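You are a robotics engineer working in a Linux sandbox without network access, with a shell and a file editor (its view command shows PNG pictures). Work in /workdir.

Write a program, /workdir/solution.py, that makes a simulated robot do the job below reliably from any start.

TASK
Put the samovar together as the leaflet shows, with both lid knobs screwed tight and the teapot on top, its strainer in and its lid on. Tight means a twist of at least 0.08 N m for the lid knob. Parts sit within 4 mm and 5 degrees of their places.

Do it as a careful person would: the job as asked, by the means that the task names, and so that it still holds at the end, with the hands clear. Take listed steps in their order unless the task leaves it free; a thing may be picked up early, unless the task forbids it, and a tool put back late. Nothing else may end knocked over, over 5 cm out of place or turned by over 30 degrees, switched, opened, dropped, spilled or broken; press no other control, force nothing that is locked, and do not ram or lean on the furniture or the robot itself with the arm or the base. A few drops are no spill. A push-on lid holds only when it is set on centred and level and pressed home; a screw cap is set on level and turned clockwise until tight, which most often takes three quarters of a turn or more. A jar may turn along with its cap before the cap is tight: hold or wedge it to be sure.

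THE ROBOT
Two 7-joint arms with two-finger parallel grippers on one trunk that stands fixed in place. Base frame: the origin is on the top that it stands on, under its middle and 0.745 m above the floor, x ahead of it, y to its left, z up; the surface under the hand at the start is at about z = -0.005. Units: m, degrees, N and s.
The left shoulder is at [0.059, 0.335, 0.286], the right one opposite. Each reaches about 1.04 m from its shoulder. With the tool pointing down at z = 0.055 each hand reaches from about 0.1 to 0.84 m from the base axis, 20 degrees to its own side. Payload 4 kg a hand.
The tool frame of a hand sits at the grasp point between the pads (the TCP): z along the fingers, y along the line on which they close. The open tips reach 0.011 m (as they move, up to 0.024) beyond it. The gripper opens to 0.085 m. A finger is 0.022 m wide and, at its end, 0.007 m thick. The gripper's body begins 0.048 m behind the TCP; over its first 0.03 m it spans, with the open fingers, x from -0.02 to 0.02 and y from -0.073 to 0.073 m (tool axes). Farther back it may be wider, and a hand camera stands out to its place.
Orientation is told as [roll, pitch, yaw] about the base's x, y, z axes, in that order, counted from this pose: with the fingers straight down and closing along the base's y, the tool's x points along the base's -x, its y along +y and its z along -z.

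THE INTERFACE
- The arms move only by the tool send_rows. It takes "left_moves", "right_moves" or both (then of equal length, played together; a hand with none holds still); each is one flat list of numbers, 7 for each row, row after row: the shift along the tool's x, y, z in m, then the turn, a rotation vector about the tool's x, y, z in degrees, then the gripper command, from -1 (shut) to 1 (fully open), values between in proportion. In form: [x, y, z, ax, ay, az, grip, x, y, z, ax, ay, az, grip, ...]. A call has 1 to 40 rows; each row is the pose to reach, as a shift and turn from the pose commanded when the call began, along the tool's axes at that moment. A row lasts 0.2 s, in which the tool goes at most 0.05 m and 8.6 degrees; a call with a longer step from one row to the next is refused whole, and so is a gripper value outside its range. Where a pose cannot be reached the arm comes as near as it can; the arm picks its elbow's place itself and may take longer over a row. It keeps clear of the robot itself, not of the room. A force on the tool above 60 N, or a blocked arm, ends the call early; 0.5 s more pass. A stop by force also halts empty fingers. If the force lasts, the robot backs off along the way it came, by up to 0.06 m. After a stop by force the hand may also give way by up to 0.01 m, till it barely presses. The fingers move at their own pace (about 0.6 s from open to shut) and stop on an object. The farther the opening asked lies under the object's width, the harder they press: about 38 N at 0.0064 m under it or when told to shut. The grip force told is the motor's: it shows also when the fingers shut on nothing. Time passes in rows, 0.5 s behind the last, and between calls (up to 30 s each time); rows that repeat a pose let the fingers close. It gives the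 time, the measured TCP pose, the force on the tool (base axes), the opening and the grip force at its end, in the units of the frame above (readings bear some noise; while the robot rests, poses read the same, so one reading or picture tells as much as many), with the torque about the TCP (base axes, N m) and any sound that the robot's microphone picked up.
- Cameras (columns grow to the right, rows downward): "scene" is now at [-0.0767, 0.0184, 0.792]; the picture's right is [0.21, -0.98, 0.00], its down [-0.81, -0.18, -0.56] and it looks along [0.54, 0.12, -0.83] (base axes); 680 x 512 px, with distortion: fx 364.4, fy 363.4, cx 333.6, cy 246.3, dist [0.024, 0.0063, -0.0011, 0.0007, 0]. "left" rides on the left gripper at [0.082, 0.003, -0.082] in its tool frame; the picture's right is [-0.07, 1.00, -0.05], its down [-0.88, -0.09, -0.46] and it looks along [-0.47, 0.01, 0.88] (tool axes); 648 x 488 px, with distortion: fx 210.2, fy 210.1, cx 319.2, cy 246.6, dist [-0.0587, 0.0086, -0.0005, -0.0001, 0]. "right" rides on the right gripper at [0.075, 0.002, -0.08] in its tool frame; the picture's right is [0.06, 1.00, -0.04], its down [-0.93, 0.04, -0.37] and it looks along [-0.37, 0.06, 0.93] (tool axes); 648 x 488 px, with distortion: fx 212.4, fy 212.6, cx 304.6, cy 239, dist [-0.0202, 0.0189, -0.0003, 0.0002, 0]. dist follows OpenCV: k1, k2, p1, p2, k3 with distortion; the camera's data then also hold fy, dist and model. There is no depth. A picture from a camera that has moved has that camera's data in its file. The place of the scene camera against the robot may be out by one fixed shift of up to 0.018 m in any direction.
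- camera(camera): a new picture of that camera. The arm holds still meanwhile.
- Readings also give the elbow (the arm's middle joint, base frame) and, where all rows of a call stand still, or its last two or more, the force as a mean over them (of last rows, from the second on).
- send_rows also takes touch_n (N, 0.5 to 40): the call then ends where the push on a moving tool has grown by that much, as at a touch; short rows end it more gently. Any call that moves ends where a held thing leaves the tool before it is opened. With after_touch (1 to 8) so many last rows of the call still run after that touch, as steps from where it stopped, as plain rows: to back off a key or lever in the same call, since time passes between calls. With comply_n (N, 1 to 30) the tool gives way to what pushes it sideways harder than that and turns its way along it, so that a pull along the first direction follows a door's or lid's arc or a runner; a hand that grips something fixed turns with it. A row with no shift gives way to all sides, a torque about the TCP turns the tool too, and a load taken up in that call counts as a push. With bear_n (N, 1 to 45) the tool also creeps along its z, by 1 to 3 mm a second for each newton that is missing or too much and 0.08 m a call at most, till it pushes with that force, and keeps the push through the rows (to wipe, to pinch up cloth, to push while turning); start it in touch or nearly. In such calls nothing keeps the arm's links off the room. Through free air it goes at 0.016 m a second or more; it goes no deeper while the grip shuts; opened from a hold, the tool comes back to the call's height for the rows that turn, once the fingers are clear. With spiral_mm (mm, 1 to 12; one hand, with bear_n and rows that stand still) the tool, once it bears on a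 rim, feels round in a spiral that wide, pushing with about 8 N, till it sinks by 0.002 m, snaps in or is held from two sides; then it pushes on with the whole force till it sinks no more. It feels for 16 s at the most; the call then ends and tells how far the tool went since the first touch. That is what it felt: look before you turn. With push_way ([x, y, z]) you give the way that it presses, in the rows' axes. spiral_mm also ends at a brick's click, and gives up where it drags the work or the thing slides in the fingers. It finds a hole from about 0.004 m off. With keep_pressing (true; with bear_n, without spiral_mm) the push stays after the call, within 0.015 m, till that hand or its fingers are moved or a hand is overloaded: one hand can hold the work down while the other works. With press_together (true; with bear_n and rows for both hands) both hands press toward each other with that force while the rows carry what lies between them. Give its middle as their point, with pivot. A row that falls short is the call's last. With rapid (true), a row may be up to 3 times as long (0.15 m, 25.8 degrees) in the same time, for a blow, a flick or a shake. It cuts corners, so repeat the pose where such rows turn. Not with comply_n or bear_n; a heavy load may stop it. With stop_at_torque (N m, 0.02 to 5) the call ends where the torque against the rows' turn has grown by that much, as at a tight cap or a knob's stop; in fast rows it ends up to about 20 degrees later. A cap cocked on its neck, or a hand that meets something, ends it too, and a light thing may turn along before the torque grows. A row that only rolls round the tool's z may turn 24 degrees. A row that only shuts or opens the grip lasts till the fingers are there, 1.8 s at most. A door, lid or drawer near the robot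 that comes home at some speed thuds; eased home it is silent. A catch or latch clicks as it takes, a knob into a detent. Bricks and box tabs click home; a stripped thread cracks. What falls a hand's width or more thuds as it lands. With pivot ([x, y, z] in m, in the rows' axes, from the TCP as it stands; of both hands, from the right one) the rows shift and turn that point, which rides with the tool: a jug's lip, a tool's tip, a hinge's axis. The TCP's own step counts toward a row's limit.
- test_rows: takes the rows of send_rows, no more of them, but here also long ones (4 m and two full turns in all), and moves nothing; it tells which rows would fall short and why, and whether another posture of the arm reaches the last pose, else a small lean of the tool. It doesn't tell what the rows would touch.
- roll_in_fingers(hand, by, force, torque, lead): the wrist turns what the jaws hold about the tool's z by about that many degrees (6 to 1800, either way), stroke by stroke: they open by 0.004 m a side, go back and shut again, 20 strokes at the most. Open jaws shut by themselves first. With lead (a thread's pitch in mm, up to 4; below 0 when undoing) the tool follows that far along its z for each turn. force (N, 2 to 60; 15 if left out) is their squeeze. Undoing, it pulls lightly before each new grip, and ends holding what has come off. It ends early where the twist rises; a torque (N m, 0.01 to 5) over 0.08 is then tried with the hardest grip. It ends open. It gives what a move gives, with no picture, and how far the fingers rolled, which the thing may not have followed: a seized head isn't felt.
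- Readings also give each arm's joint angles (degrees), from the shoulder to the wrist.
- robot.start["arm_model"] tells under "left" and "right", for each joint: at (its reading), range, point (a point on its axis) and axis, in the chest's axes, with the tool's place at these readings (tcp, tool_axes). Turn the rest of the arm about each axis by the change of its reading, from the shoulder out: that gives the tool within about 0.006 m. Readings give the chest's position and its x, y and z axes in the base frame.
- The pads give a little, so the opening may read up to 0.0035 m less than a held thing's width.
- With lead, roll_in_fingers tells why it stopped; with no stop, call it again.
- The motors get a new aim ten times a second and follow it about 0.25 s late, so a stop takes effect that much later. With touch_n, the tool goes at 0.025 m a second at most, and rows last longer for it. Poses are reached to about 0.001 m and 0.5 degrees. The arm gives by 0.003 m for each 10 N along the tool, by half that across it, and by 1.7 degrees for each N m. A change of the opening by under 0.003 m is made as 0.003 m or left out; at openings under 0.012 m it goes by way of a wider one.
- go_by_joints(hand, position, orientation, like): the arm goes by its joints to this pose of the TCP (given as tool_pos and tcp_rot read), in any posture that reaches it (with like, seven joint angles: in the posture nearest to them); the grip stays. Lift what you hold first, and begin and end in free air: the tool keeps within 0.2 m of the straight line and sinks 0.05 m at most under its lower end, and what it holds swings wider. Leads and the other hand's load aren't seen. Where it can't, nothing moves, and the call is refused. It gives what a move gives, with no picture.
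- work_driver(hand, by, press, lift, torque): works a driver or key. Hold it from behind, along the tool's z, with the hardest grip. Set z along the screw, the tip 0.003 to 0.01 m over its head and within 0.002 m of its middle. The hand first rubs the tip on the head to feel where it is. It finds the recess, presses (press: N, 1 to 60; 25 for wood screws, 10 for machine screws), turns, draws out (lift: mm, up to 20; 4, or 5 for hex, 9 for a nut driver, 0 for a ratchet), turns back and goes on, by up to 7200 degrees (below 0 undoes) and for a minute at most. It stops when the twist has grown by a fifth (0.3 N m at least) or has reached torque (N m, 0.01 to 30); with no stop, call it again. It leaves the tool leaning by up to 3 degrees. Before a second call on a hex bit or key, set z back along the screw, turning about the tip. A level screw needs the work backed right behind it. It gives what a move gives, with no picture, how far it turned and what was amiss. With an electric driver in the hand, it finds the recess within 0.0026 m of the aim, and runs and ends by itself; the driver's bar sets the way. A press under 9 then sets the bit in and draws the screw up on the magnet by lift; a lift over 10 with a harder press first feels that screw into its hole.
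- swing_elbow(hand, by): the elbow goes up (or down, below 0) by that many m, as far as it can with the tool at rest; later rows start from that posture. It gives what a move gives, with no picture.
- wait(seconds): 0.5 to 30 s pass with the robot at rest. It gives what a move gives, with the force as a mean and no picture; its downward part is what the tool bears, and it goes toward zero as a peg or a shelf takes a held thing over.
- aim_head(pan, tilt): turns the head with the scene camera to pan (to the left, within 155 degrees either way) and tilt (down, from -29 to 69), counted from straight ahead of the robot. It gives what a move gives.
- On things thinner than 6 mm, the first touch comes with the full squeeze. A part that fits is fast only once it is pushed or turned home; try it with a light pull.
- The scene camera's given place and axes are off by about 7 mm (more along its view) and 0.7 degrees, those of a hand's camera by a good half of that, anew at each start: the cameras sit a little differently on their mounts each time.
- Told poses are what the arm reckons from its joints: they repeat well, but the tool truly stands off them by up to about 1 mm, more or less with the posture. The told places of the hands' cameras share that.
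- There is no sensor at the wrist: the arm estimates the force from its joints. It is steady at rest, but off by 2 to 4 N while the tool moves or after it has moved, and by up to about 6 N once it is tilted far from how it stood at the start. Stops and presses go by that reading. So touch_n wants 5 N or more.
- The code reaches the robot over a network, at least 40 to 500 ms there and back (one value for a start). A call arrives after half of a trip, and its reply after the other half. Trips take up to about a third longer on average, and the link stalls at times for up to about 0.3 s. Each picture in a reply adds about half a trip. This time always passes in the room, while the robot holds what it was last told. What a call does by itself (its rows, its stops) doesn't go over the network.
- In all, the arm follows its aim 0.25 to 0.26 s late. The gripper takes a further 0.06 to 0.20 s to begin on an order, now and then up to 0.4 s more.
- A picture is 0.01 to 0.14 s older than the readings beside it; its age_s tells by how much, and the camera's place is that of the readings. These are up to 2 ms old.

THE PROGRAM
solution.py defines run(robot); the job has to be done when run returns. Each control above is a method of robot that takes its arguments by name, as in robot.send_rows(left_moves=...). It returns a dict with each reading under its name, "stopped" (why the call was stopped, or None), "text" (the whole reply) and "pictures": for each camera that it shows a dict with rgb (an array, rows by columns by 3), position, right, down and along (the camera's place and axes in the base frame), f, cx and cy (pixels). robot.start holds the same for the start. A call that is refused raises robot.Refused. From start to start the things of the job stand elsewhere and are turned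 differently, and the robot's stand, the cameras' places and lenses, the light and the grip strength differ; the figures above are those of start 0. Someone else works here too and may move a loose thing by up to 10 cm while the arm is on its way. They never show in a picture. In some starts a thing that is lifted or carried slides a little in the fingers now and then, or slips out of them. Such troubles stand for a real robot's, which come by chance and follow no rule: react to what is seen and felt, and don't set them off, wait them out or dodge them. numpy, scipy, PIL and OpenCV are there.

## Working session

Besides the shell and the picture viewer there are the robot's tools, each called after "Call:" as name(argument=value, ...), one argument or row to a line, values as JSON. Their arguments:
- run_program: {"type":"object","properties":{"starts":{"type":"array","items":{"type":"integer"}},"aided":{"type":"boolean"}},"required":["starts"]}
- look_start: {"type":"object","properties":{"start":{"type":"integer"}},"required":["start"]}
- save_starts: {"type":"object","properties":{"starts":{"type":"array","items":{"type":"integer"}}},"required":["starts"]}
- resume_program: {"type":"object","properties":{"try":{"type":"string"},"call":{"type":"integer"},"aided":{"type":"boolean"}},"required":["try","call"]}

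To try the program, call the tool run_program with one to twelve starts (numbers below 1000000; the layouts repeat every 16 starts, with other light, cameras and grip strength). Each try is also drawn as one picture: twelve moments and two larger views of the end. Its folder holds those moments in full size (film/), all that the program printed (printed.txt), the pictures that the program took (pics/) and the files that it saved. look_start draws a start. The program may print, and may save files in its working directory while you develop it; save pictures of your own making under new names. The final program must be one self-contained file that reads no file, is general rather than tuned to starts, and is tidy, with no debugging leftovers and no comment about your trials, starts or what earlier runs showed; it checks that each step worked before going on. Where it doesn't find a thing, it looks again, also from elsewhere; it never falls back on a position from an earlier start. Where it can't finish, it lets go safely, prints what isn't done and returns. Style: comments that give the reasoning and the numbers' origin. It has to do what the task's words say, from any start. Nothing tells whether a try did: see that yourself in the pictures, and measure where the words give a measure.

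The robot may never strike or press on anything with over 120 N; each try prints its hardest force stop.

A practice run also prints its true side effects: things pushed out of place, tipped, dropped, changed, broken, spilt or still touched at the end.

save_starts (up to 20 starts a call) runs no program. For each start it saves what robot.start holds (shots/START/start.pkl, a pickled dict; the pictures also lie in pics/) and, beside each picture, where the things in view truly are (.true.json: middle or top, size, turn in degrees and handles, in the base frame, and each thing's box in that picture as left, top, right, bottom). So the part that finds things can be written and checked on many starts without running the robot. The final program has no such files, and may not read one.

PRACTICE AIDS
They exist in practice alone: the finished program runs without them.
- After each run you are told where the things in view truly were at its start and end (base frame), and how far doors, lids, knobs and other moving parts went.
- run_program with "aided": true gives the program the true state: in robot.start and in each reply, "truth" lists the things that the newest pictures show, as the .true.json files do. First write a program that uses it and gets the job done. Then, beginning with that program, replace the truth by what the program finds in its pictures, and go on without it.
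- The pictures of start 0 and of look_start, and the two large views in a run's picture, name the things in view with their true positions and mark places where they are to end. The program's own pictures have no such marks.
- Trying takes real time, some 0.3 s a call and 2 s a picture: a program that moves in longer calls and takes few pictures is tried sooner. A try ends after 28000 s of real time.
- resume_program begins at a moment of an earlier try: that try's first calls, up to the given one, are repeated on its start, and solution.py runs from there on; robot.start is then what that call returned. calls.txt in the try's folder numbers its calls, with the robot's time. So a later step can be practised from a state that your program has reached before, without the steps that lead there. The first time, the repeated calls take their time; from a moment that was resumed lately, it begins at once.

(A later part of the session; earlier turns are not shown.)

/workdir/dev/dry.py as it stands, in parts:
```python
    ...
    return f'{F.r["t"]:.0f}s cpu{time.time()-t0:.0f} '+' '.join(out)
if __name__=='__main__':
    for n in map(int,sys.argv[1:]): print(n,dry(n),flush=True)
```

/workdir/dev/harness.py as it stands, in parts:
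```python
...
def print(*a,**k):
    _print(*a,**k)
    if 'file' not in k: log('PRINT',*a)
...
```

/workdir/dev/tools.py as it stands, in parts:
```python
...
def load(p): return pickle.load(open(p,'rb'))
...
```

View /workdir/runs/020_start1/film.png

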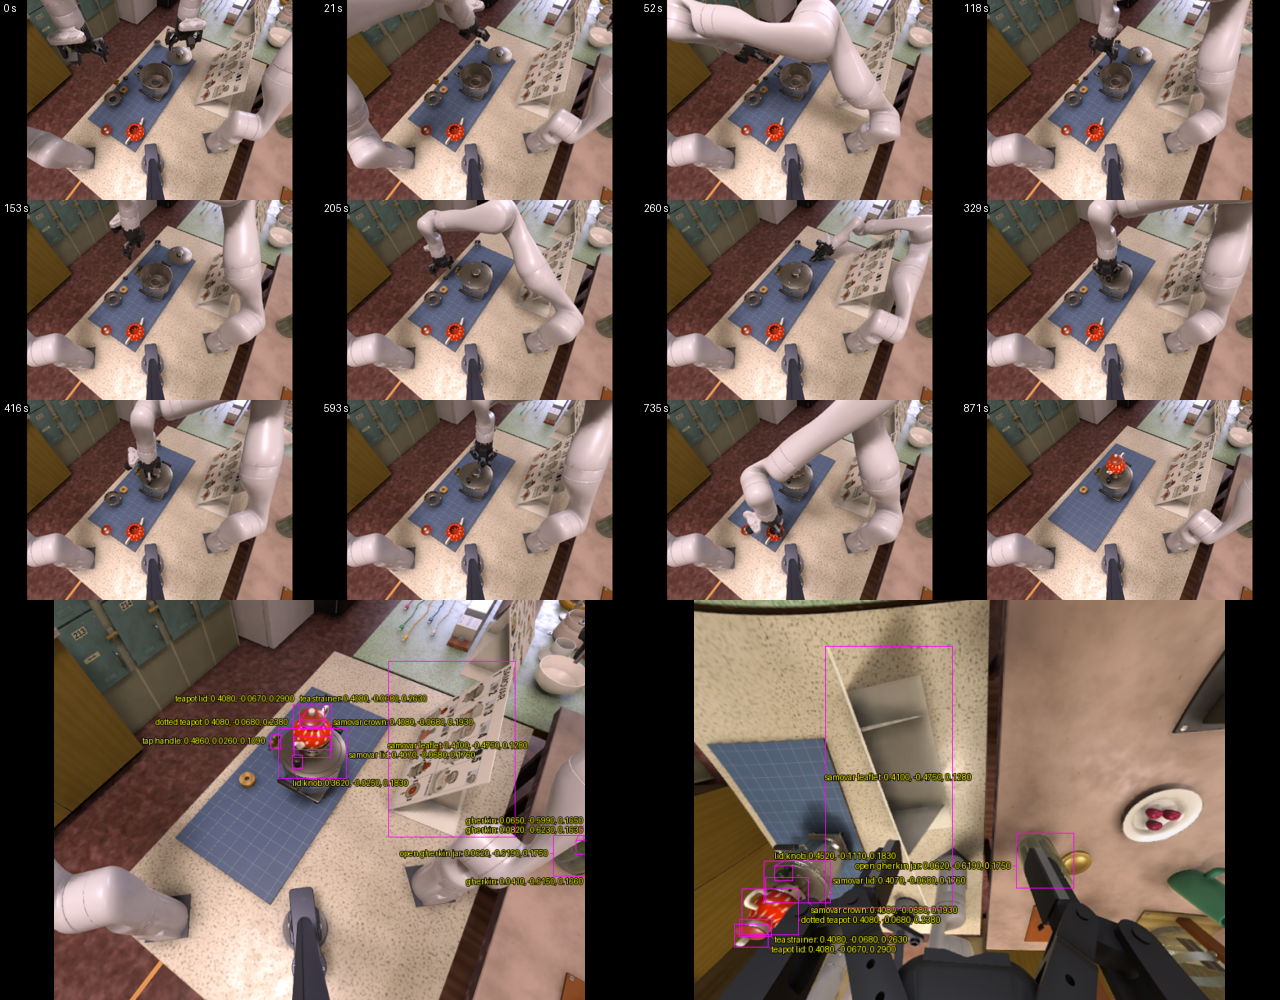

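```bash
cd /workdir; grep -v -e next_move -e "refit body" -e "refit tap" runs/020_start14/log.txt | cut -c1-170 | sed -n 12,200p
```

```text
      lid knob err[0.5 0.7 0.5] tilt 90.0/90 [32s]
  30   81.1 == advance tap handle
  37  129.5 study_samovar right tap handle ->  base err[ 1.  -0.6 -0.6] tilt 0.3/0 yaw -0.2 misfits  
  41  138.2 study tap handle right ->  err[ 0.7 -0.4  2. ] tilt 0.1/0 yaw -0.0 like 0.84 
  43  141.2 confirm right tap handle ->  like 0.84 q[ 42  59 -12  44  10  78  77] F[-0.9 -0.3 -1.4] 
  45  145.2 confirm right tap handle ->  like 0.83 q[ 42  62 -12  48  11  71  76] F[-0.6 -1.1 -0.9] 
  46  148.1 close_on right tap handle grasp(w0.0385 tilt 0) ->  0.038 
  49  153.5 check_hold right ->  err[0.3 0.  1.5] tilt 0.7/1 yaw 0.3 like 0.74 moved [-0.3  0.1  1. ] [-0.2 -0.4 -0.3] 
  52  160.0 lower right  0.0200 -> 0.0012 off [0.6 0.3] q[43 44  6 73 -5 63  1] F[-1.  -0.8  3. ] 
  58  169.3 study_samovar right tap handle ->  base err[ 0.6 -0.8 -0.4] tilt 0.4/0 yaw -0.1 misfits 0.29 
  58  169.3 == advance lid
  62  178.2 study lid right ->  err[ 0.5  0.6 -0. ] tilt 0.2/0 yaw 0.3 like 0.74 
  64  182.8 confirm right lid ->  like 0.71 q[19 39 -3 90  2 50 10] F[-0.3 -0.1 -0.3] 
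  66  186.8 confirm right lid ->  like 0.68 q[19 45 -3 93  3 43 10] F[-1.  -0.8 -0.2] 
  67  189.6 close_on right lid grasp(w0.048 tilt 0) ->  0.0475 
  70  194.6 check_hold right ->  err[1.1 0.8 0.3] tilt 0.1/0 yaw -0.0 like 0.68 moved [ 1.1  0.6 -0.3] [-0.1  0.2  0.1] 
  73  200.2 lower right  0.0070 -> 0.0008 off [-0.2  0.3] q[38 26 11 95 -6 60  2] F[-1.3 -0.7  4.1] 
  79  209.6 refit lid   True ->  err[ 0.5 -0.4  0.1] tilt 0.5/0 yaw -0.9 like 0.60 
  79  209.6 study_samovar right lid ->  base err[ 1.4  0.4 -0.5] tilt 0.5/0 yaw -0.2 misfits 0.11 0.61 
  79  209.6 == advance lid knob
  83  220.7 study lid knob right ->  err[0.3 0.7 0.8] tilt 89.9/90 like 0.79 
  88  246.1 study lid knob left ->  err[-0.3  0.6  0.5] tilt 89.9/90 like 0.68 
  90  256.2 confirm left lid knob ->  like 0.83 q[ -5  32  -6 113 -20  34   1] F[ 0.  -0.1  0.4] 
  92  260.2 confirm left lid knob ->  like 0.79 q[ -5  40  -8 114 -22  24   3] F[-2.7  0.6  1.9] 
  93  262.4 close_on left lid knob grasp(w0.025 tilt 90) ->  0.0248 
  96  268.4 check_hold left ->  err[ 1.1 -1.8  1.6] tilt 91.9/90 like 0.87 moved [ 0.7 -0.4 -1.9] [0.1 1.8 0.2] 
  99  273.9 ! send_rows stopped in row 4 (left hand): the force on the tool changed by as much as was asked; the commanded pose now lies on the row's line, as far along a
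  99  273.9 lower left  0.0030 -> 0.0019 off [-0.4  0.1] q[-29  66 -14  48  15  69  49] F[-1.3  0.9  2.4] 
 101  277.8 == advance lid knob
 105  285.1 study lid knob left ->  err[ 0.8 -0.3  0.7] tilt 90.0/90 like 0.78 
 107  290.2 confirm left lid knob ->  like 0.91 q[ -4  56 -11  82 -52  48 -62] F[-2.4  1.4 -0.1] 
 109  294.2 confirm left lid knob ->  like 0.95 q[ -8  62 -12  79 -54  43 -61] F[-0.5  2.8 -0.5] 
 110  296.5 close_on left lid knob grasp(w0.025 tilt 45) ->  0.0248 
 114  305.2 check_hold left ->  err[0.6 0.6 1.7] tilt 0.6/0 like 0.91 moved [ 0.8 -0.4 -0.1] [ 0.   0.4 -1. ] 
 117  310.5 lower left  0.0030 -> 0.0014 off [0.7 0.5] q[  5  76 -48  62   2  52  93] F[-1.1  3.4  3.4] 
 119  314.5 == advance lid knob
 125  327.1 refit lid    False ->  err[-0.4  0.3 -0.2] tilt 0.1/0 yaw -0.3 like 0.68 
 125  327.1 study_samovar left lid knob ->  base err[-0.5 -0.4  0.1] tilt 0.1/0 yaw -0.3 misfits 0.31 0.72 
 129  335.8 study lid knob left ->  err[-0.1  0.4  0.3] tilt 0.0/0 like 0.91 
 131  338.7 confirm left lid knob ->  like 0.74 q[-24  64 -33  45  30  77  74] F[-0.3  0.6 -0.6] 
 133  342.8 confirm left lid knob ->  like 0.74 q[-24  67 -32  49  31  71  73] F[-0.4 -1.1 -0.5] 
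 134  345.1 close_on left lid knob grasp(w0.025 tilt 0) ->  0.0248 
 137  351.8 close_on left lid knob grasp(w0.025 tilt 0) ->  0.0248 
 140  357.1 check_hold left ->  err[0.2 0.3 0.4] tilt 0.3/0 like 0.84 moved [ 0.3 -0.4 -0.2] [-0.  -0.1 -0. ] 
 143  362.8 lower left  0.0080 -> -0.0000 off [ 0.9 -0.2] q[-30  21 -24 103  10  59 -17] F[-0.8  0.   3.3] 
 155  401.8 ! send_rows stopped in row 5 (left hand): the torque grew by the amount asked; the commanded pose is now the measured one  
 156  458.9 ! roll_in_fingers the twist at the wrist rose to the torque asked for  709.0
 156  458.9 screw left ->  q[-23  23 -34 103  16  58  22] F[-0.5  1.6  0.4] z 0.2027 
 162  469.0 refit lid   False ->  err[-0.1  0.1 -0.3] tilt 0.1/0 yaw -1.7 like 0.65 
 162  469.0 refit lid knob   True ->  err[-0.1  0.9  0.3] tilt 1.5/0 like 0.82 
 162  469.0 study_samovar left lid knob ->  base err[-0.1  0.1 -0.3] tilt 0.1/0 yaw -0.3 misfits 0.18 0.38 0.29 
 162  469.0 == advance lid knob
 166  478.1 study lid knob left ->  err[-0.1  0.5  0.4] tilt 90.0/90 like 0.74 
 168  483.8 confirm left lid knob ->  like 0.93 q[-11  74 -18  28   2 105 -34] F[-0.6 -0.2 -0.2] 
 170  487.8 confirm left lid knob ->  like 0.96 q[ -9  72 -21  43   4  92 -35] F[-1.  -0.5  0. ] 
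 171  490.3 close_on left lid knob grasp(w0.025 tilt 60) ->  0.0248 
 174  497.5 check_hold left ->  err[0.6 0.8 1.5] tilt 0.1/0 like 0.91 moved [ 0.6 -0.2 -0.4] [ 0.  -0.1 -0.3] 
 177  502.7 lower left  0.0030 -> 0.0009 off [0.9 0.1] q[ 13  90 -65  58   9  56  96] F[-4.1  0.4  2.6] 
 179  506.5 == advance lid knob
 185  519.0 refit lid    False ->  err[ 0.  -0.2 -0.2] tilt 0.4/0 yaw -0.3 like 0.66 
 185  519.0 refit lid knob    False ->  err[0.2 0.8 0.7] tilt 0.1/0 like 0.71 
 185  519.0 study_samovar left lid knob ->  base err[ 0.3 -0.1 -0.4] tilt 0.4/0 yaw -0.5 misfits 0.33 0.34 0.29 
 189  526.8 study lid knob left ->  err[0.1 0.2 0.2] tilt 0.1/0 like 0.90 
 191  529.7 confirm left lid knob ->  like 0.73 q[-22  65 -39  44  35  79  72] F[-2.  -0.8 -1.8] 
 193  533.7 confirm left lid knob ->  like 0.72 q[-22  69 -39  48  38  73  70] F[ 0.4  0.  -0.7] 
 194  536.1 close_on left lid knob grasp(w0.025 tilt 0) ->  0.0248 
 197  542.6 close_on left lid knob grasp(w0.025 tilt 0) ->  0.0248 
 200  547.0 check_hold left ->  err[0.6 0.7 1. ] tilt 0.6/0 like 0.84 moved [ 0.8 -0.3  0.3] [ 0.3  0.  -0. ] 
 203  552.5 lower left  0.0080 -> -0.0000 off [ 0.5 -0.2] q[-30  37 -29  77  18  70 -20] F[0.1 0.8 2.8] 
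 215  588.9 ! send_rows stopped in row 9 (left hand): the torque grew by the amount asked; the commanded pose is now the measured one  
 216  645.5 ! roll_in_fingers the twist at the wrist rose to the torque asked for  685.0
 216  645.5 screw left ->  q[-31  37 -26  78  15  69  27] F[-0.2 -1.2 -1.3] z 0.2049 
 222  655.1 refit lid   False ->  err[-0.1  0.6 -0.1] tilt 0.3/0 yaw 2.4 like 0.69 
 222  655.1 refit lid knob   False ->  err[0.3 0.4 1. ] tilt 0.1/0 like 0.82 
 222  655.1 refit lid knob   True ->  err[-0.   0.9  0.8] tilt 0.9/0 like 0.78 
 222  655.1 study_samovar left lid knob ->  base err[-0.1  0.6 -0.1] tilt 0.3/0 yaw 0.1 misfits 0.11 0.77 0.29 0.22 
 222  655.1 == advance crown
 227  672.0 refit lid   False ->  err[1.1 0.3 0.3] tilt 0.2/0 yaw -0.0 like 0.77 
 227  672.0 refit lid knob   False ->  err[0.7 0.2 0.6] tilt 0.1/0 like 0.77 
 227  672.0 refit lid knob   False ->  err[1.2 0.4 0.4] tilt 0.1/0 like 0.72 
 227  672.0 study_samovar right crown ->  base err[1.1 0.3 0.3] tilt 0.2/0 yaw 0.2 misfits 0.16 0.75 0.13 0.09 
 231  682.6 study crown right ->  err[0.9 0.8 0.2] tilt 0.2/0 like 0.79 
 233  688.3 confirm right crown ->  like 0.85 q[ 52  46  26  77 -21  62  16] F[-0.5 -1.2  0.2] 
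 235  692.3 confirm right crown ->  like 0.80 q[ 53  50  24  80 -23  54  17] F[ 0.2 -0.5 -1.1] 
 236  694.6 close_on right crown grasp(w0.0045 tilt 0) ->  0.004 
 239  699.8 check_hold right ->  err[-0.1  0.9  0.1] tilt 0.2/1 like 0.79 moved [-0.6  0.5  4. ] [ 0.1 -0.1 -0.4] 
 242  706.8 lower right  0.0260 -> 0.0007 off [-0.1  0.5] q[30 21 15 96 -6 64 43] F[ 0.2 -0.8 -1.3] 
 248  717.0 refit lid   False ->  err[1.3 0.6 0.4] tilt 0.1/0 yaw 0.1 like 0.76 
 248  717.0 refit lid knob   False ->  err[0.9 0.4 5.5] tilt 0.1/0 like 0.67 
 248  717.0 refit lid knob   False ->  err[ 1.  -0.3  4.7] tilt 0.2/0 like 0.36 
 248  717.0 refit crown   True ->  err[ 0.5  0.1 -0.1] tilt 1.1/0 like 0.76 
 248  717.0 study_samovar right crown ->  base err[1.3 0.6 0.4] tilt 0.1/0 yaw -0.2 misfits 0.45 0.83 1.29 1.09 0.23 
 248  717.0 == advance teapot
 252  725.4 study teapot right ->  err[0.3 0.7 0.6] tilt 0.2/0 yaw 0.4 like 0.53 
 254  731.6 confirm right teapot ->  like 0.60 q[ 46  39  49  98 -34  59 -56] F[ 1.5  0.7 -0.4] 
 256  735.7 confirm right teapot ->  like 0.58 q[ 49  44  44 102 -39  51 -52] F[ 0.2 -0.6 -1.8] 
 257  738.1 close_on right teapot grasp(w0.0555 tilt 0) ->  0.056 
 261  747.2 check_hold right ->  err[ 2.  -0.8  1.5] tilt 1.3/0 yaw 0.5 like 0.47 moved [0.9 0.1 1.7] [ 0.   1.3 -0.3] 
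 264  753.4 lower right  0.0160 -> 0.0024 off [0.5 0.6] q[37 22 10 84 -3 75 59] F[-0.4 -1.3  1.8] 
 270  763.5 refit lid   False ->  err[1.2 0.8 0.3] tilt 0.0/0 yaw -0.3 like 0.76 
 270  763.5 refit lid knob   False ->  err[ 1.   0.2 -0.8] tilt 0.0/0 like 0.78 
 270  763.5 refit lid knob   False ->  err[-2.3 -0.3 -1. ] tilt 0.1/0 like 0.57 
 270  763.5 refit crown   False ->  err[-0.9  0.6  2.6] tilt 0.1/0 like 0.70 
 270  763.5 refit teapot   True ->  err[ 1.6 -0.   1.1] tilt 0.6/0 yaw -0.0 like 0.59 
 270  763.5 study_samovar right teapot ->  base err[-0.9  0.6  2.6] tilt 0.1/0 misfits 0.40 1.07 0.55 0.68 0.65 0.52 
 270  763.5 == advance strainer
 274  773.4 study strainer right ->  err[ 0.2 -0.5  1.2] tilt 0.0/0 like 0.77 
 276  778.4 confirm right strainer ->  like 0.77 q[  9  53  19  64 -20  51  12] F[ 0.1 -0.9  0.2] 
 278  782.4 confirm right strainer ->  like 0.80 q[ 10  59  18  62 -20  47  12] F[ 0.  -0.8  0.1] 
 279  784.7 close_on right strainer grasp(w0.0535 tilt 15) ->  0.0545 
 282  790.3 check_hold right ->  err[ 0.7 -0.3  0.5] tilt 0.6/0 like 0.78 moved [-0.3  0.5  3.2] [-0.2  0.4 -0.2] 
 285  797.6 lower right  0.0300 -> 0.0016 off [-0.1  0.1] q[16 13 35 98 -8 57  3] F[-0.9  0.4 -0.6] 
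 291  807.8 refit lid   False ->  err[1.5 0.5 1.1] tilt 0.2/0 yaw -1.5 like 0.76 
 291  807.8 refit lid knob   False ->  err[1.2 0.6 0.4] tilt 0.1/0 like 0.81 
 291  807.8 refit lid knob   False ->  err[ 1.3  0.2 -3. ] tilt 0.0/0 like 0.71 
 291  807.8 refit crown   False ->  err[-2.   0.9  4.1] tilt 0.1/0 like 0.74 
 291  807.8 refit teapot   False ->  err[ 1.9 -0.7  0.9] tilt 0.2/0 yaw -0.2 like 0.50 
 291  807.8 refit strainer   True ->  err[0.4 0.4 0.6] tilt 0.3/0 like 0.79 
 291  807.8 study_samovar right strainer ->  base err[ 1.9 -0.7  0.9] tilt 0.2/0 yaw -0.2 misfits 0.53 0.79 0.22 1.02 0.98 1.08 0.35 
 291  807.8 == advance teapot lid
 295  818.5 study teapot lid right ->  err[1.5 0.8 1. ] tilt 0.1/0 like 0.86 
 297  825.1 confirm right teapot lid ->  like 0.84 q[ 61  64  28  42 -11  79  83] F[ 1.7 -0.6 -2.9] 
 299  829.1 confirm right teapot lid ->  like 0.71 q[ 62  67  27  47 -11  71  84] F[ 1.6  0.5 -0.7] 
 300  831.4 close_on right teapot lid grasp(w0.0145 tilt 15) ->  0.014 
 303  837.0 check_hold right ->  err[ 1.2 -0.2  0.6] tilt 3.7/1 like 0.71 moved [1.5 0.2 3.6] [-0.4 -3.4  0.3] 
 306  842.1 lower right  0.0070 -> 0.0024 off [-0.3  0.3] q[19 23 28 79  2 81 86] F[ 0.3 -0.7  2.4] 
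 312  852.6 refit lid   False ->  err[1.4 0.9 0.3] tilt 0.0/0 yaw -0.2 like 0.77 
 312  852.6 refit lid knob   False ->  err[1.3 0.2 0.1] tilt 0.0/0 like 0.90 
 312  852.6 refit lid knob   False ->  err[-2.1  0.3 -0.6] tilt 0.1/0 like 0.58 
 312  852.6 refit crown   False ->  err[-1.5  1.7  3. ] tilt 0.1/0 like 0.72 
 312  852.6 refit teapot   False ->  err[ 1.9 -0.   2.3] tilt 0.1/0 yaw -0.3 like 0.57 
 312  852.6 refit strainer   False ->  err[-0.2  1.6  5.7] tilt 0.1/0 like 0.53 
 312  852.6 refit teapot lid   True ->  err[0.7 0.4 1.5] tilt 0.5/0 like 0.73 
 312  852.6 study_samovar right teapot lid ->  base err[-0.2  1.6  5.7] tilt 0.1/0 misfits 0.49 1.03 0.43 0.65 0.84 0.66 0.88 0.91 
 314  860.1 END real 1289 s, cpu 88 s
```

```bash
cd /workdir; cat src/40_views.py; cat dev/lab.py
```

```text
# --------------------------------------------------------------------------------------
# Pictures, and the gridded board as their yardstick
# --------------------------------------------------------------------------------------

BOARD_HALF = np.array([0.36, 0.165])
BOARD_THICK = 0.009
GRID = 0.04


def sample(image, pixels):
    """The image at pixel positions of any shape."""
    count = pixels.size // 2
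    rows = np.zeros((count // 256 + 1, 256, 2), np.float32)  # OpenCV takes no very long rows
    rows.reshape(-1, 2)[:count] = pixels.reshape(-1, 2)
    values = cv2.remap(image, rows, None, cv2.INTER_LINEAR, borderMode=cv2.BORDER_REPLICATE)
    return values.reshape(-1, *image.shape[2:])[:count].reshape(pixels.shape[:-1] + image.shape[2:])


def peaks(curves):
    """Where each row is highest, between its samples, counted from the row's middle; and how high."""
    rows = np.arange(len(curves))
    best = np.clip(curves.argmax(1), 1, curves.shape[1] - 2)
    before, top, after = (curves[rows, best + k] for k in (-1, 0, 1))
    part = np.clip((after - before) / 2 / np.maximum(2 * top - before - after, 1e-9), -1, 1)
    return best + part - (curves.shape[1] - 1) / 2, top


def grain_of(image, blur):
    """The way across the edges at each pixel, as the cosine and sine of twice its angle; 0 where plain."""
    smooth = functools.partial(cv2.GaussianBlur, ksize=(0, 0), sigmaX=0.7 * blur)
    dx, dy = (cv2.Scharr(smooth(image), -1, *order, scale=blur / 32) for order in ((1, 0), (0, 1)))
    xx, yy, xy = (smooth(product.mean(2)) for product in (dx * dx, dy * dy, dx * dy))
    return np.dstack([xx - yy, 2 * xy]) / (xx + yy + 0.025 ** 2)[..., None]  # 2.5 % a pixel is above the noise


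class View:
    """One picture, freed of distortion, and where it was taken from."""

    def __init__(self, camera, picture, mount, tool=None, opening=None):
        self.camera, self.tool, self.opening = camera, tool, opening
        self.told = shift(*picture["position"])
        self.told[:3, :3] = np.transpose([picture["right"], picture["down"], picture["along"]])
        self.f = picture["f"]
        # The camera's data count from the picture's corner, OpenCV from the first pixel's middle.
        self.lens = np.array([[self.f, 0, picture["cx"] - 0.5], [0, picture.get("fy", self.f), picture["cy"] - 0.5],
                              [0, 0, 1]])
        self.size = picture["rgb"].shape[1::-1]
        source = cv2.initUndistortRectifyMap(self.lens, np.array(picture.get("dist", [0.0] * 5)), None, self.lens,
                                             self.size, cv2.CV_32FC2)[0]
        self.rgb = np.float32(cv2.remap(np.ascontiguousarray(picture["rgb"], np.uint8), source, None, cv2.INTER_CUBIC))
        self.frame = np.pad(((source >= 2) & (source <= np.subtract(self.size, 3))).all(2)[2:-2, 2:-2], 2)
        # In logarithms, differences depend neither on the exposure nor on the colour cast.
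        # The 20 grey levels keep the grain of black things small.
        self.logs = np.log(self.rgb + 20)
        self.blur, self.grain = 1, grain_of(self.logs, 1)
        self.mount(mount)

    def mount(self, correction):
        """Sets how the camera truly sits, and masks its own hand."""
        self.pose = self.told @ correction
        self.eye = self.pose[:3, 3]
        self.matrix = self.lens @ inverse(self.pose)[:3]
        self.free = self.frame.astype(np.uint8)
        if self.tool is not None:
            for solid in placed(self.tool, finger_solids(self.opening) + HAND_SOLIDS[:1]):
                outline = cv2.convexHull(self.project(skin([solid], 1.0)).round().astype(np.int32))
                cv2.fillConvexPoly(self.free, outline, 0)
        self.free = cv2.erode(self.free, np.ones((3, 3), np.uint8))

    def project(self, points):
        scaled = points @ self.matrix[:, :3].T + self.matrix[:, 3]
        return scaled[..., :2] / np.maximum(scaled[..., 2:], 1e-3)

    def rays(self, pixels):
        """The directions of pixels, in the camera's own axes."""
        return np.concatenate([pixels, np.ones_like(pixels[..., :1])], -1) @ np.linalg.inv(self.lens).T

    def shows(self, pixels):
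        return sample(self.free, pixels) > 0

    def board_colour(self, board):
        """The logarithms of the board's colour here: the middle of the bluer half of what is seen on it."""
        pixels = self.project(carry(board, skin([box(*np.outer(BOARD_HALF, (-1, 1)), (0, 0))], 0.008)))
        colours = sample(self.logs, pixels)[self.shows(pixels)]
        blue = colours @ [-1, 0, 1]
        return np.median(colours[blue >= np.median(blue)], 0) if len(colours) > 20 else np.log([100, 125, 150])

    def softened(self, blur):
        """The same view with edges that are felt from `blur` times as far."""
        soft = copy.copy(self)
        if blur > 1:
            soft.blur, soft.grain = blur, grain_of(self.logs, blur)
        return soft

    def pixel_size(self, points):
        return (points - self.eye) @ self.pose[:3, 2] / self.f


def find_board(view):
    """The board's rough pose, as the rectangle of its size that is bluest against its surround; or None."""
    cell, best = 0.005, (0.15, None)  # the board is some 0.4 bluer than the table; things on it halve that
    ticks = np.arange(-0.9, 0.9, cell)
    plane = np.stack([*np.meshgrid(ticks, ticks), np.zeros((len(ticks), len(ticks)))], -1)
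    for yaw in range(0, 180, 2):
        frame = shift(0.45) @ turn(z=yaw)
        pixels = view.project(carry(frame, plane))
        seen = view.shows(pixels).astype(np.float32)
        blue = sample(view.logs[..., 2] - view.logs[..., 0], pixels)
        blue = np.clip(blue - np.median(blue[seen > 0]), 0, 0.6) * seen
        sums = []
        for margin in (0, 0.03):
            size = tuple(int(n) | 1 for n in 2 * (BOARD_HALF + margin) / cell)
            sums.append((cv2.boxFilter(blue, -1, size, normalize=False, borderType=cv2.BORDER_CONSTANT), np.prod(size)))
        (inner, inner_count), (whole, whole_count) = sums
        contrast = inner / inner_count - (whole - inner) / (whole_count - inner_count)
        if contrast.max() > best[0]:
            best = contrast.max(), frame @ shift(*plane.reshape(-1, 3)[contrast.argmax()])
    return best[1]


def board_marks(view, board, lines, reach, outline):
    """Finds pieces of the board's outline or grid, within `reach` of where they are expected.

    `lines` holds their places along the board's x and y. Gives each piece's ray, axis and due place.
    """
    middles = [(axis, place, along) for axis in (0, 1) for place in lines[axis]
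               for along in np.arange(-8, 9) * GRID if abs(along) < BOARD_HALF[1 - axis] - 0.02]
    axes, places, alongs = map(np.array, zip(*middles))
    across, lengthwise = np.eye(3)[axes], np.eye(3)[1 - axes]
    middles = places[:, None] * across + alongs[:, None] * lengthwise
    step = 0.0005
    offsets = np.arange(-round(reach / step), round(reach / step) + 1) * step
    # The thin lines come out dashed from afar, so each piece is averaged along its length.
    pixels = view.project(carry(board, middles[:, None, None] + offsets[:, None] * across[:, None, None]
                                + np.linspace(-0.018, 0.018, 19)[:, None, None] * lengthwise[:, None, None]))
    colours = sample(view.logs, pixels)
    blur = max(view.pixel_size(board[:3, 3]) * 0.7, 0.0007) / step
    seen = view.shows(pixels).all((1, 2)) & (view.pixel_size(carry(board, middles)) > 0)
    blue = (colours - view.board_colour(board)) @ [-1, 0, 1]
    if outline:
        steps = ndimage.gaussian_filter1d(np.clip(blue, -0.3, -0.1).mean(1), 0.004 / step, order=1) * 0.01 / step
        found, strength = peaks(steps * -np.sign(places)[:, None])
        good = seen & (strength > 0.12)
    else:
        ridge = -ndimage.gaussian_filter1d(colours[..., :2].mean((1, 3)), blur, order=2, truncate=6) * blur ** 2
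        found, strength = peaks(ridge)
        plain = colours[:, :, [0, -1]].std((1, 2)).max(1) < 0.07  # no thing lies beside the line
        good = seen & plain & (strength > 0.008) & (blue.mean((1, 2)) > -0.12)
    spots = carry(board, middles + (found * step)[:, None] * across)
    return view.rays(view.project(spots))[good], axes[good], places[good]


def find_pads(views):
    """Where the TCP lies in a hand camera's axes, from the open pads in the mean of its pictures."""
    view = views[0]
    y, tip = view.opening / 2, tip_reach(view.opening)
    # Edges of a pad's dark face and of its light flank: two ends, and the way from dark to light.
    edges = np.array([[(-0.011, y, tip - 0.030), (-0.011, y, tip - 0.007), (-1, 0, 0)],
                      [(-0.006, y, tip), (0.006, y, tip), (0, 0, 1)],
                      [(0.011, y + 0.0011, tip - 0.035), (0.011, y + 0.0011, tip - 0.007), (0, 1, 0)],
                      [(0.011, y + 0.0073, tip - 0.035), (0.011, y + 0.0073, tip - 0.016), (0, -1, 0)],
                      [(0.011, y + 0.0025, tip - 0.0375), (0.011, y + 0.0065, tip - 0.0375), (0, 0, 1)]])
    edges = np.vstack([edges, edges * [1, -1, 1]])
    points = np.linspace(edges[:, 0], edges[:, 1], 8, axis=1)
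    ends = view.project(carry(view.tool, np.stack([edges[:, 0], edges[:, 1], edges[:, 0] + 1e-4 * edges[:, 2]])))
    normals = unit(ends[1] - ends[0])[:, ::-1] * [1, -1]
    normals *= np.sign(((ends[2] - ends[0]) * normals).sum(1, keepdims=True))
    grey = np.mean([other.rgb.mean(2) for other in views], 0, dtype=np.float32)
    offset = np.zeros(3)
    for step, count in ((0.001, 15), (0.00015, 10)):
        blur = max(1.0, step / view.pixel_size(view.tool[:3, 3]))
        slopes = np.dstack([ndimage.gaussian_filter(grey, blur, order=order) for order in ((0, 1), (1, 0))]) * blur
        tries = offset + step * np.array(list(itertools.product(range(-count, count + 1), repeat=3)))
        pixels = view.project(carry(view.tool, tries[:, None, None] + points))
        scores = np.tanh((sample(slopes, pixels) * normals[:, None]).sum(-1) / 15).mean((1, 2))
        offset = tries[scores.argmax()]
    return carry(inverse(view.pose) @ view.tool, offset)


def nudge(six):
    """A small change of pose, from a shift and a turn."""
    return shift(*six[:3]) @ turn(*six[3:])


def calibrate(views, board):
    """Finds the board's pose and how each camera truly sits, so that all views agree on the grid.

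    The outline comes first: it cannot be mistaken for its neighbour, as a grid line can.
    From afar a camera's shift looks much like a turn; its hand's own pads tell the two apart.
    """
    cameras = ("left", "right", "scene")
    own = [[view for view in views if view.camera == hand] for hand in cameras[:2]]
    if min(map(len, own)) < 2:
        raise Trouble("a hand's camera got too few views of the board")
    pads = [(some[0], find_pads(some)) for some in own]
    # The board and its grid are free. How far the arms and mounts may be out is in the robot's description.
    spreads = np.array([0.1, 0.1, 0.1, 10, 0.02, 0.02] + [0.0004] * 6 + ([0.004] * 3 + [0.4] * 3) * 2
                       + [0.012] * 3 + [0.7] * 3)

    def unpack(x):
        x = x * spreads
        return (board @ shift(*x[:3]) @ turn(z=x[3]), shift(*x[4:6]),
                {camera: nudge(six) for camera, six in zip(cameras, x[12:].reshape(-1, 6))},
                dict(zip(cameras, (shift(*x[6:9]), shift(*x[9:12]), shift()))))

    def misses(x, marks):
        pose, grid, mounts, slack = unpack(x)
        out = []
        for view, outline, (rays, axes, places) in marks:
            eye = inverse(pose if outline else pose @ grid) @ slack[view.camera] @ view.told @ mounts[view.camera]
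            ways = rays @ eye[:3, :3].T
            hits = eye[:3, 3] - ways * (eye[2, 3] / ways[:, 2:])
            out.append((hits[np.arange(len(axes)), axes] - places) / (0.004 if outline else 0.0007))
        return np.concatenate(out)

    def residuals(x, marks, limit):
        mounts = unpack(x)[2]
        at_pads = [carry(inverse(view.tool) @ view.told @ mounts[view.camera], tcp) / 0.0001 for view, tcp in pads]
        return np.concatenate([x, *at_pads, limit * np.arctan(misses(x, marks) / limit)])

    edges = [(-half, half) for half in BOARD_HALF]
    lines = [[place for place in (np.arange(-9, 9) + 0.5) * GRID if abs(place) < half - 0.01] for half in BOARD_HALF]
    x, rims, rulings = np.zeros(len(spreads)), [], []
    for outline, reach, limit in ((True, 0.04, 3), (True, 0.015, 1), (False, 0.012, 5), (False, 0.005, 1)):
        pose, grid = unpack(x)[:2]
        if outline:
            rims = [(view, True, board_marks(view, pose, edges, reach, True)) for view in views]
        else:
            rulings = [(view, False, board_marks(view, pose @ grid, lines, reach, False)) for view in views]
        x = least_squares(residuals, x, args=(rims + rulings, limit), max_nfev=30).x
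        pose, _, mounts, _ = unpack(x)
        for view in views:
            view.mount(mounts[view.camera])
    left = np.abs(misses(x, rulings))
    if len(left) < 150 or np.median(left) > 1.5:
        raise Trouble("the pictures do not agree on the board's grid")
    return pose, mounts
"""Offline bench: loads the sources as one module."""
import glob,sys,pickle,time,types,os
sys.path.insert(0,'/workdir/dev')
for _f in sorted(glob.glob('/workdir/src/*.py')): exec(compile(open(_f).read(),_f,'exec'))
from tools import sheet,truth,load
np.set_printoptions(precision=4,suppress=True,linewidth=170)
def tool_of(r,n):
    p=shift(*r[n+'_tool_pos']); p[:3,:3]=Rotation.from_euler('xyz',r[n+'_tcp_rot'],degrees=True).as_matrix(); return p@FINGERS_DOWN
def view_of(f,mounts=None):
    c=load(f); n=c.get('cam')
    if n is None:
        n=min(('left','right'),key=lambda h:np.linalg.norm(np.array(c['read'][h+'_tool_pos'])-c['position']))
    m=(mounts or {}).get(n,np.eye(4))
    v=View(n,c,m) if n=='scene' else View(n,c,m,tool_of(c['read'],n),c['read'][n+'_gripper_width'])
    v.truth=c.get('truth'); v.file=f; v.read=c.get('read'); return v
def survey_of(n,mounts=None): return [view_of(f,mounts) for f in sorted(glob.glob(f'/workdir/data/s{n}/v*.pkl'))]
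def true_pose(t):
    p=shift(*t['centre'])@turn(z=t['yaw'])@turn(y=-t['tilt'])@shift(z=-t['size'][2]/2)
    if t['name']=='samovar body': p=p@shift(y=0.0355)
    return p
def cal(n): return load(f'/workdir/data/cal{n}.pkl')
def crop(v,centre,size,px=400,marks=(),gamma=0.75,upright=True):
    """A virtual camera from the same eye, aimed at centre."""
    z=unit(centre-v.eye); x=unit(np.cross(z,UP)) if abs(z[2])<0.97 and upright else unit(np.cross(v.pose[:3,1],z)); y=np.cross(z,x)
    t=(np.arange(px)-px/2+.5)*size/px; P=centre+t[None,:,None]*x+t[:,None,None]*y
    im=cv2.remap(v.rgb,v.project(P).astype(np.float32),None,cv2.INTER_CUBIC)
    im=np.ascontiguousarray((255*(im.clip(0,255)/255.)**gamma).astype(np.uint8)[:,:,::-1]); d=np.linalg.norm(centre-v.eye)
    for pts,col in marks:
        q=pts-v.eye; q=q/(q@z)[:,None]*d
        for a,b in zip(q@x/size*px+px/2-.5,q@y/size*px+px/2-.5): cv2.circle(im,(int(a*16),int(b*16)),14,col,-1,cv2.LINE_AA,4)
    return im
def truths(V):
    T={(t['name'],tuple(t['centre'])):t for v in V for t in v.truth or []}; d={}
    for k in sorted(T): d.setdefault(k[0],[]).append(T[k])
    return d
NAMES={'body':'samovar body','lid':'samovar lid','teapot':'dotted teapot','crown':'samovar crown','strainer':'tea strainer','leaflet':'samovar leaflet'}
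def error(kind,P,T):
    ts=T[NAMES.get(kind.name,kind.name)]; off=shift(y=-0.0965*(kind.name=='leaflet'))
    mid=lambda t:carry(true_pose(t)@off,kind.middle)
    t=min(ts,key=lambda t:np.linalg.norm(mid(t)-carry(P,kind.middle)))
    return (carry(P,kind.middle)-mid(t))*1000,tilt_of(P)-t['tilt'],wrap(heading(P[:,0])-t['yaw'],kind.period) if kind.period else 0
```

```bash
cd /workdir; cat > dev/track.py <<'EOF'
"""track.py RUNDIR : true offsets of the built parts through the run"""
import pickle,sys,numpy as np
def replies(d):
    f=open(d+'/replies.pkl','rb')
    while True:
        try: yield pickle.load(f)
        except EOFError: return
if __name__=='__main__':
    last=None
    for n,name,kw,r in replies(sys.argv[1]):
        T={}
        for t in r.get('truth') or []: T.setdefault(t['name'],[]).append(t)
        if 'samovar body' in T and 'samovar lid' in T:
            b,l=T['samovar body'][0],T['samovar lid'][0]
            s=f"body {b['centre']} {b['yaw']} lid {l['centre']} {(l['yaw']-b['yaw']+90)%180-90} t{l['tilt']} knobs {[(k['centre'][2]) for k in T.get('lid knob',[]) if k['centre'][2]>.1]}"
            if s!=last and l['centre'][2]>.1: print(n,name,r.get('t'),s)
            last=s
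EOF
python3 dev/track.py runs/020_start14 | head -50;  python3 dev/track.py runs/020_start1 | head -40
```

```text
69 send_rows 194.6 body [0.399, 0.019, 0.083] 139.0 lid [0.376, -0.008, 0.193] 0.0 t0 knobs []
70 camera None body [0.399, 0.019, 0.083] 139.0 lid [0.376, -0.009, 0.193] 0.0 t0 knobs []
71 send_rows 196.9 body [0.399, 0.019, 0.083] 139.0 lid [0.376, -0.009, 0.183] 0.0 t0 knobs []
72 send_rows 198.0 body [0.399, 0.019, 0.083] 139.0 lid [0.374, -0.008, 0.182] 0.0 t0 knobs []
73 send_rows 200.2 body [0.399, 0.019, 0.083] 139.0 lid [0.375, -0.008, 0.174] 0.0 t0 knobs []
139 send_rows 357.1 body [0.399, 0.019, 0.083] 139.0 lid [0.375, -0.008, 0.174] 0.0 t0 knobs [0.203]
140 camera None body [0.399, 0.019, 0.083] 139.0 lid [0.375, -0.008, 0.174] 0.0 t0 knobs [0.204]
141 send_rows 359.5 body [0.399, 0.019, 0.083] 139.0 lid [0.375, -0.008, 0.174] 0.0 t0 knobs [0.194]
143 send_rows 362.8 body [0.399, 0.019, 0.083] 139.0 lid [0.375, -0.009, 0.174] 0.0 t0 knobs [0.184]
148 send_rows 378.9 body [0.399, 0.019, 0.083] 139.0 lid [0.375, -0.008, 0.174] 0.0 t0 knobs [0.184]
149 send_rows 386.2 body [0.399, 0.019, 0.083] 139.0 lid [0.375, -0.009, 0.174] -1.0 t0 knobs [0.183]
154 send_rows 399.8 body [0.399, 0.019, 0.083] 139.0 lid [0.375, -0.008, 0.174] 0.0 t0 knobs [0.183]
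156 roll_in_fingers 458.9 body [0.399, 0.019, 0.083] 139.0 lid [0.376, -0.008, 0.174] -1.0 t0 knobs [0.181]
199 send_rows 547.0 body [0.399, 0.019, 0.083] 139.0 lid [0.376, -0.008, 0.174] -1.0 t0 knobs [0.181, 0.204]
201 send_rows 549.3 body [0.399, 0.019, 0.083] 139.0 lid [0.376, -0.008, 0.174] -1.0 t0 knobs [0.181, 0.195]
202 send_rows 550.4 body [0.399, 0.019, 0.083] 139.0 lid [0.376, -0.008, 0.174] -1.0 t0 knobs [0.181, 0.194]
203 send_rows 552.5 body [0.399, 0.019, 0.083] 139.0 lid [0.376, -0.008, 0.174] -1.0 t0 knobs [0.181, 0.184]
204 send_rows 556.5 body [0.399, 0.019, 0.083] 139.0 lid [0.376, -0.009, 0.174] -1.0 t0 knobs [0.181, 0.184]
209 send_rows 572.1 body [0.399, 0.019, 0.083] 139.0 lid [0.376, -0.008, 0.174] -2.0 t0 knobs [0.181, 0.183]
216 roll_in_fingers 645.5 body [0.399, 0.019, 0.083] 139.0 lid [0.376, -0.008, 0.174] -4.0 t0 knobs [0.181, 0.181]
69 send_rows 181.2 body [0.43, -0.04, 0.085] 140.0 lid [0.407, -0.067, 0.194] 0.0 t0 knobs []
71 send_rows 183.2 body [0.43, -0.04, 0.085] 140.0 lid [0.407, -0.066, 0.185] 0.0 t0 knobs []
73 send_rows 186.5 body [0.43, -0.04, 0.085] 140.0 lid [0.407, -0.067, 0.176] 0.0 t0 knobs []
74 send_rows 187.9 body [0.43, -0.04, 0.085] 140.0 lid [0.408, -0.067, 0.176] 0.0 t0 knobs []
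137 send_rows 327.4 body [0.43, -0.04, 0.085] 140.0 lid [0.408, -0.067, 0.176] 0.0 t0 knobs [0.205]
139 send_rows 329.3 body [0.43, -0.04, 0.085] 140.0 lid [0.408, -0.067, 0.176] 0.0 t0 knobs [0.197]
140 send_rows 330.3 body [0.43, -0.04, 0.085] 140.0 lid [0.408, -0.067, 0.176] 0.0 t0 knobs [0.196]
141 send_rows 332.2 body [0.43, -0.04, 0.085] 140.0 lid [0.407, -0.067, 0.176] 0.0 t0 knobs [0.186]
147 send_rows 349.8 body [0.43, -0.04, 0.085] 140.0 lid [0.406, -0.067, 0.176] -1.0 t0 knobs [0.185]
148 send_rows 353.0 body [0.43, -0.04, 0.085] 140.0 lid [0.406, -0.068, 0.176] -1.0 t0 knobs [0.185]
153 send_rows 367.9 body [0.43, -0.04, 0.085] 140.0 lid [0.406, -0.067, 0.176] -1.0 t0 knobs [0.185]
154 send_rows 370.3 body [0.43, -0.04, 0.085] 140.0 lid [0.406, -0.068, 0.176] -1.0 t0 knobs [0.185]
158 send_rows 380.3 body [0.43, -0.04, 0.085] 140.0 lid [0.406, -0.067, 0.176] -1.0 t0 knobs [0.185]
159 send_rows 387.9 body [0.43, -0.04, 0.085] 140.0 lid [0.406, -0.068, 0.176] -1.0 t0 knobs [0.184]
165 send_rows 407.8 body [0.43, -0.04, 0.085] 140.0 lid [0.406, -0.067, 0.176] -1.0 t0 knobs [0.184]
166 send_rows 410.2 body [0.43, -0.04, 0.085] 140.0 lid [0.406, -0.067, 0.176] -1.0 t0 knobs [0.183]
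171 send_rows 426.6 body [0.43, -0.04, 0.085] 140.0 lid [0.407, -0.068, 0.176] -2.0 t0 knobs [0.183]
172 roll_in_fingers 438.2 body [0.43, -0.04, 0.085] 140.0 lid [0.408, -0.068, 0.176] -3.0 t0 knobs [0.183]
234 send_rows 569.6 body [0.43, -0.04, 0.085] 140.0 lid [0.408, -0.068, 0.176] -3.0 t0 knobs [0.207, 0.183]
236 send_rows 571.7 body [0.43, -0.04, 0.085] 140.0 lid [0.408, -0.068, 0.176] -3.0 t0 knobs [0.197, 0.183]
237 send_rows 572.7 body [0.43, -0.04, 0.085] 140.0 lid [0.408, -0.068, 0.176] -3.0 t0 knobs [0.196, 0.183]
238 send_rows 574.7 body [0.43, -0.04, 0.085] 140.0 lid [0.408, -0.068, 0.176] -3.0 t0 knobs [0.186, 0.183]
244 send_rows 593.4 body [0.43, -0.04, 0.085] 140.0 lid [0.408, -0.068, 0.176] -3.0 t0 knobs [0.185, 0.183]
245 send_rows 595.8 body [0.43, -0.04, 0.085] 140.0 lid [0.408, -0.068, 0.176] -4.0 t0 knobs [0.185, 0.183]
249 send_rows 606.1 body [0.43, -0.04, 0.085] 140.0 lid [0.408, -0.068, 0.176] -3.0 t0 knobs [0.185, 0.183]
250 send_rows 611.3 body [0.43, -0.04, 0.085] 140.0 lid [0.408, -0.068, 0.176] -4.0 t0 knobs [0.185, 0.183]
251 send_rows 614.5 body [0.43, -0.04, 0.085] 140.0 lid [0.408, -0.067, 0.176] -4.0 t0 knobs [0.185, 0.183]
256 send_rows 629.8 body [0.43, -0.04, 0.085] 140.0 lid [0.408, -0.068, 0.176] -3.0 t0 knobs [0.184, 0.183]
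257 send_rows 632.2 body [0.43, -0.04, 0.085] 140.0 lid [0.408, -0.068, 0.176] -4.0 t0 knobs [0.184, 0.183]
262 send_rows 647.1 body [0.43, -0.04, 0.085] 140.0 lid [0.408, -0.068, 0.176] -3.0 t0 knobs [0.184, 0.183]
263 send_rows 650.3 body [0.43, -0.04, 0.085] 140.0 lid [0.408, -0.068, 0.176] -4.0 t0 knobs [0.183, 0.183]
268 send_rows 667.1 body [0.43, -0.04, 0.085] 140.0 lid [0.407, -0.068, 0.176] -3.0 t0 knobs [0.183, 0.183]
269 roll_in_fingers 678.6 body [0.43, -0.04, 0.085] 140.0 lid [0.407, -0.068, 0.176] -4.0 t0 knobs [0.183, 0.183]
```

```bash
cd /workdir; python3 - <<'EOF'
import sys; sys.path.insert(0,'dev')
from track import replies
for n,name,kw,r in replies('runs/020_start14'):
    if name=='roll_in_fingers' or n in (155,): print(n,name,{k:v for k,v in kw.items() if 'moves' not in k}); print(r['text'][:1100]); print([k for k in r]); 
    if n>156: break
EOF
ls runs/020_start14; cp -r src tmp/src_020
```

```text
155 send_rows {'stop_at_torque': 0.3}
t: 401.8
left_tool_pos: [0.3282, 0.0329, 0.2051]
left_tcp_rot: [0.1, 0.3, -141.7]
left_force: [0.4, -0.4, -0.4]
left_ft_torque: [0.13, 0.06, 0.0]
left_gripper_width: 0.0248
left_finger_force: 20.0
left_joint angles: [43.8, 19.0, -5.4, 103.8, 2.4, 57.3, -88.5]
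left_elbow: [0.1621, 0.24, 0.6841]
right_tool_pos: [0.3592, -0.6406, 0.4004]
right_tcp_rot: [-0.2, -0.1, 135.0]
right_force: [0.5, 0.5, -1.1]
right_ft_torque: [-0.19, 0.05, 0.03]
right_gripper_width: 0.0848
right_finger_force: 0.1
right_joint angles: [-34.2, 16.3, 17.8, 70.6, -5.2, 94.0, 6.0]
right_elbow: [0.156, -0.402, 0.6889]
left joints allow a turn about the tool's z of: [330.0, -160.0]
chest position: [0.0002, -0.0002, 0.2858]
chest axes: [[1.0, 0.0, 0.0], [0.0, 1.0, 0.0], [0.0, 0.0, 1.0]]
head pan, tilt: [4.4, 59.7]
stopped in row 5 (left hand): the torque grew by the amount asked; the commanded pose is now the measured one
['stopped', 'text', 't', 'left_tool_pos', 'left_tcp_rot', 'left_force', 'left_ft_torque', 'left_gripper_width', 'left_finger_force', 'left_joint angles', 'left_elbow', 'right_tool_pos', 'right_tcp_rot', 'right_force', 'right_ft_torque', 'right_gripper_width', 'right_finger_force', 'right_joint angles', 'right_elbow', "left joints allow a turn about the tool's z of", 'chest position', 'chest axes', 'head pan, tilt', 'stopped in row 5 (left hand)', 'truth', 'pictures']
156 roll_in_fingers {'hand': 'left', 'by': 900, 'force': 20, 'torque': 0.16, 'lead': 1.0}
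t: 458.9
left_tool_pos: [0.3299, 0.0336, 0.2027]
left_tcp_rot: [-0.9, -0.3, 94.4]
left_force: [-0.5, 1.6, 0.4]
left_mean force: [-0.25, 1.53, 0.42]
left_ft_torque: [-0.25, 0.04, 0.18]
left_gripper_width: 0.0375
left_finger_force: 0.0
left_joint angles: [23.3, 22.6, -33.8, 103.4, 15.6, 58.3, 22.3]
left_elbow: [0.208, 0.2733, 0.676]
right_tool_pos: [0.3592, -0.6406, 0.4004]
right_tcp_rot: [-0.2, -0.1, 135.0]
right_force: [0.5, 0.4, -1.1]
right_mean force: [0.51, 0.45, -1.11]
right_ft_torque: [-0.19, 0.05, 0.02]
right_gripper_width: 0.0848
right_finger_force: 0.1
right_joint angles: [-34.2, 16.3, 17.8, 70.6, -5.2, 94.0, 6.0]
right_elbow: [0.156, -0.402, 0.6889]
chest position: [0.0002, -0.0002, 0.2858]
chest axes: [[1.0, 0.0, 0.0], [0.0, 1.0, 0.0], [0.0, 0.0, 1.0]]
head pan, tilt: [4.4, 59.7]
fingers rolled: 709.0
strokes: 6
stopped: the twist at the wrist rose to the torque asked for
['stopped', 'text', 't', 'left_tool_pos', 'left_tcp_rot', 'left_force', 'left_mean force', 'left_ft_torque', 'left_gripper_width', 'left_finger_force', 'left_joint angles', 'left_elbow', 'right_tool_pos', 'right_tcp_rot', 'right_force', 'right_mean force', 'right_ft_torque', 'right_gripper_width', 'right_finger_force', 'right_joint angles', 'right_elbow', 'chest position', 'chest axes', 'head pan, tilt', 'fingers rolled', 'strokes', 'truth', 'pictures']
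calls.txt
film
film.png
log.txt
pics
printed.txt
replies.pkl
solution.py
state0030.pkl
state0058.pkl
state0079.pkl
state0101.pkl
state0119.pkl
state0162.pkl
state0179.pkl
state0222.pkl
state0248.pkl
state0270.pkl
state0291.pkl
```

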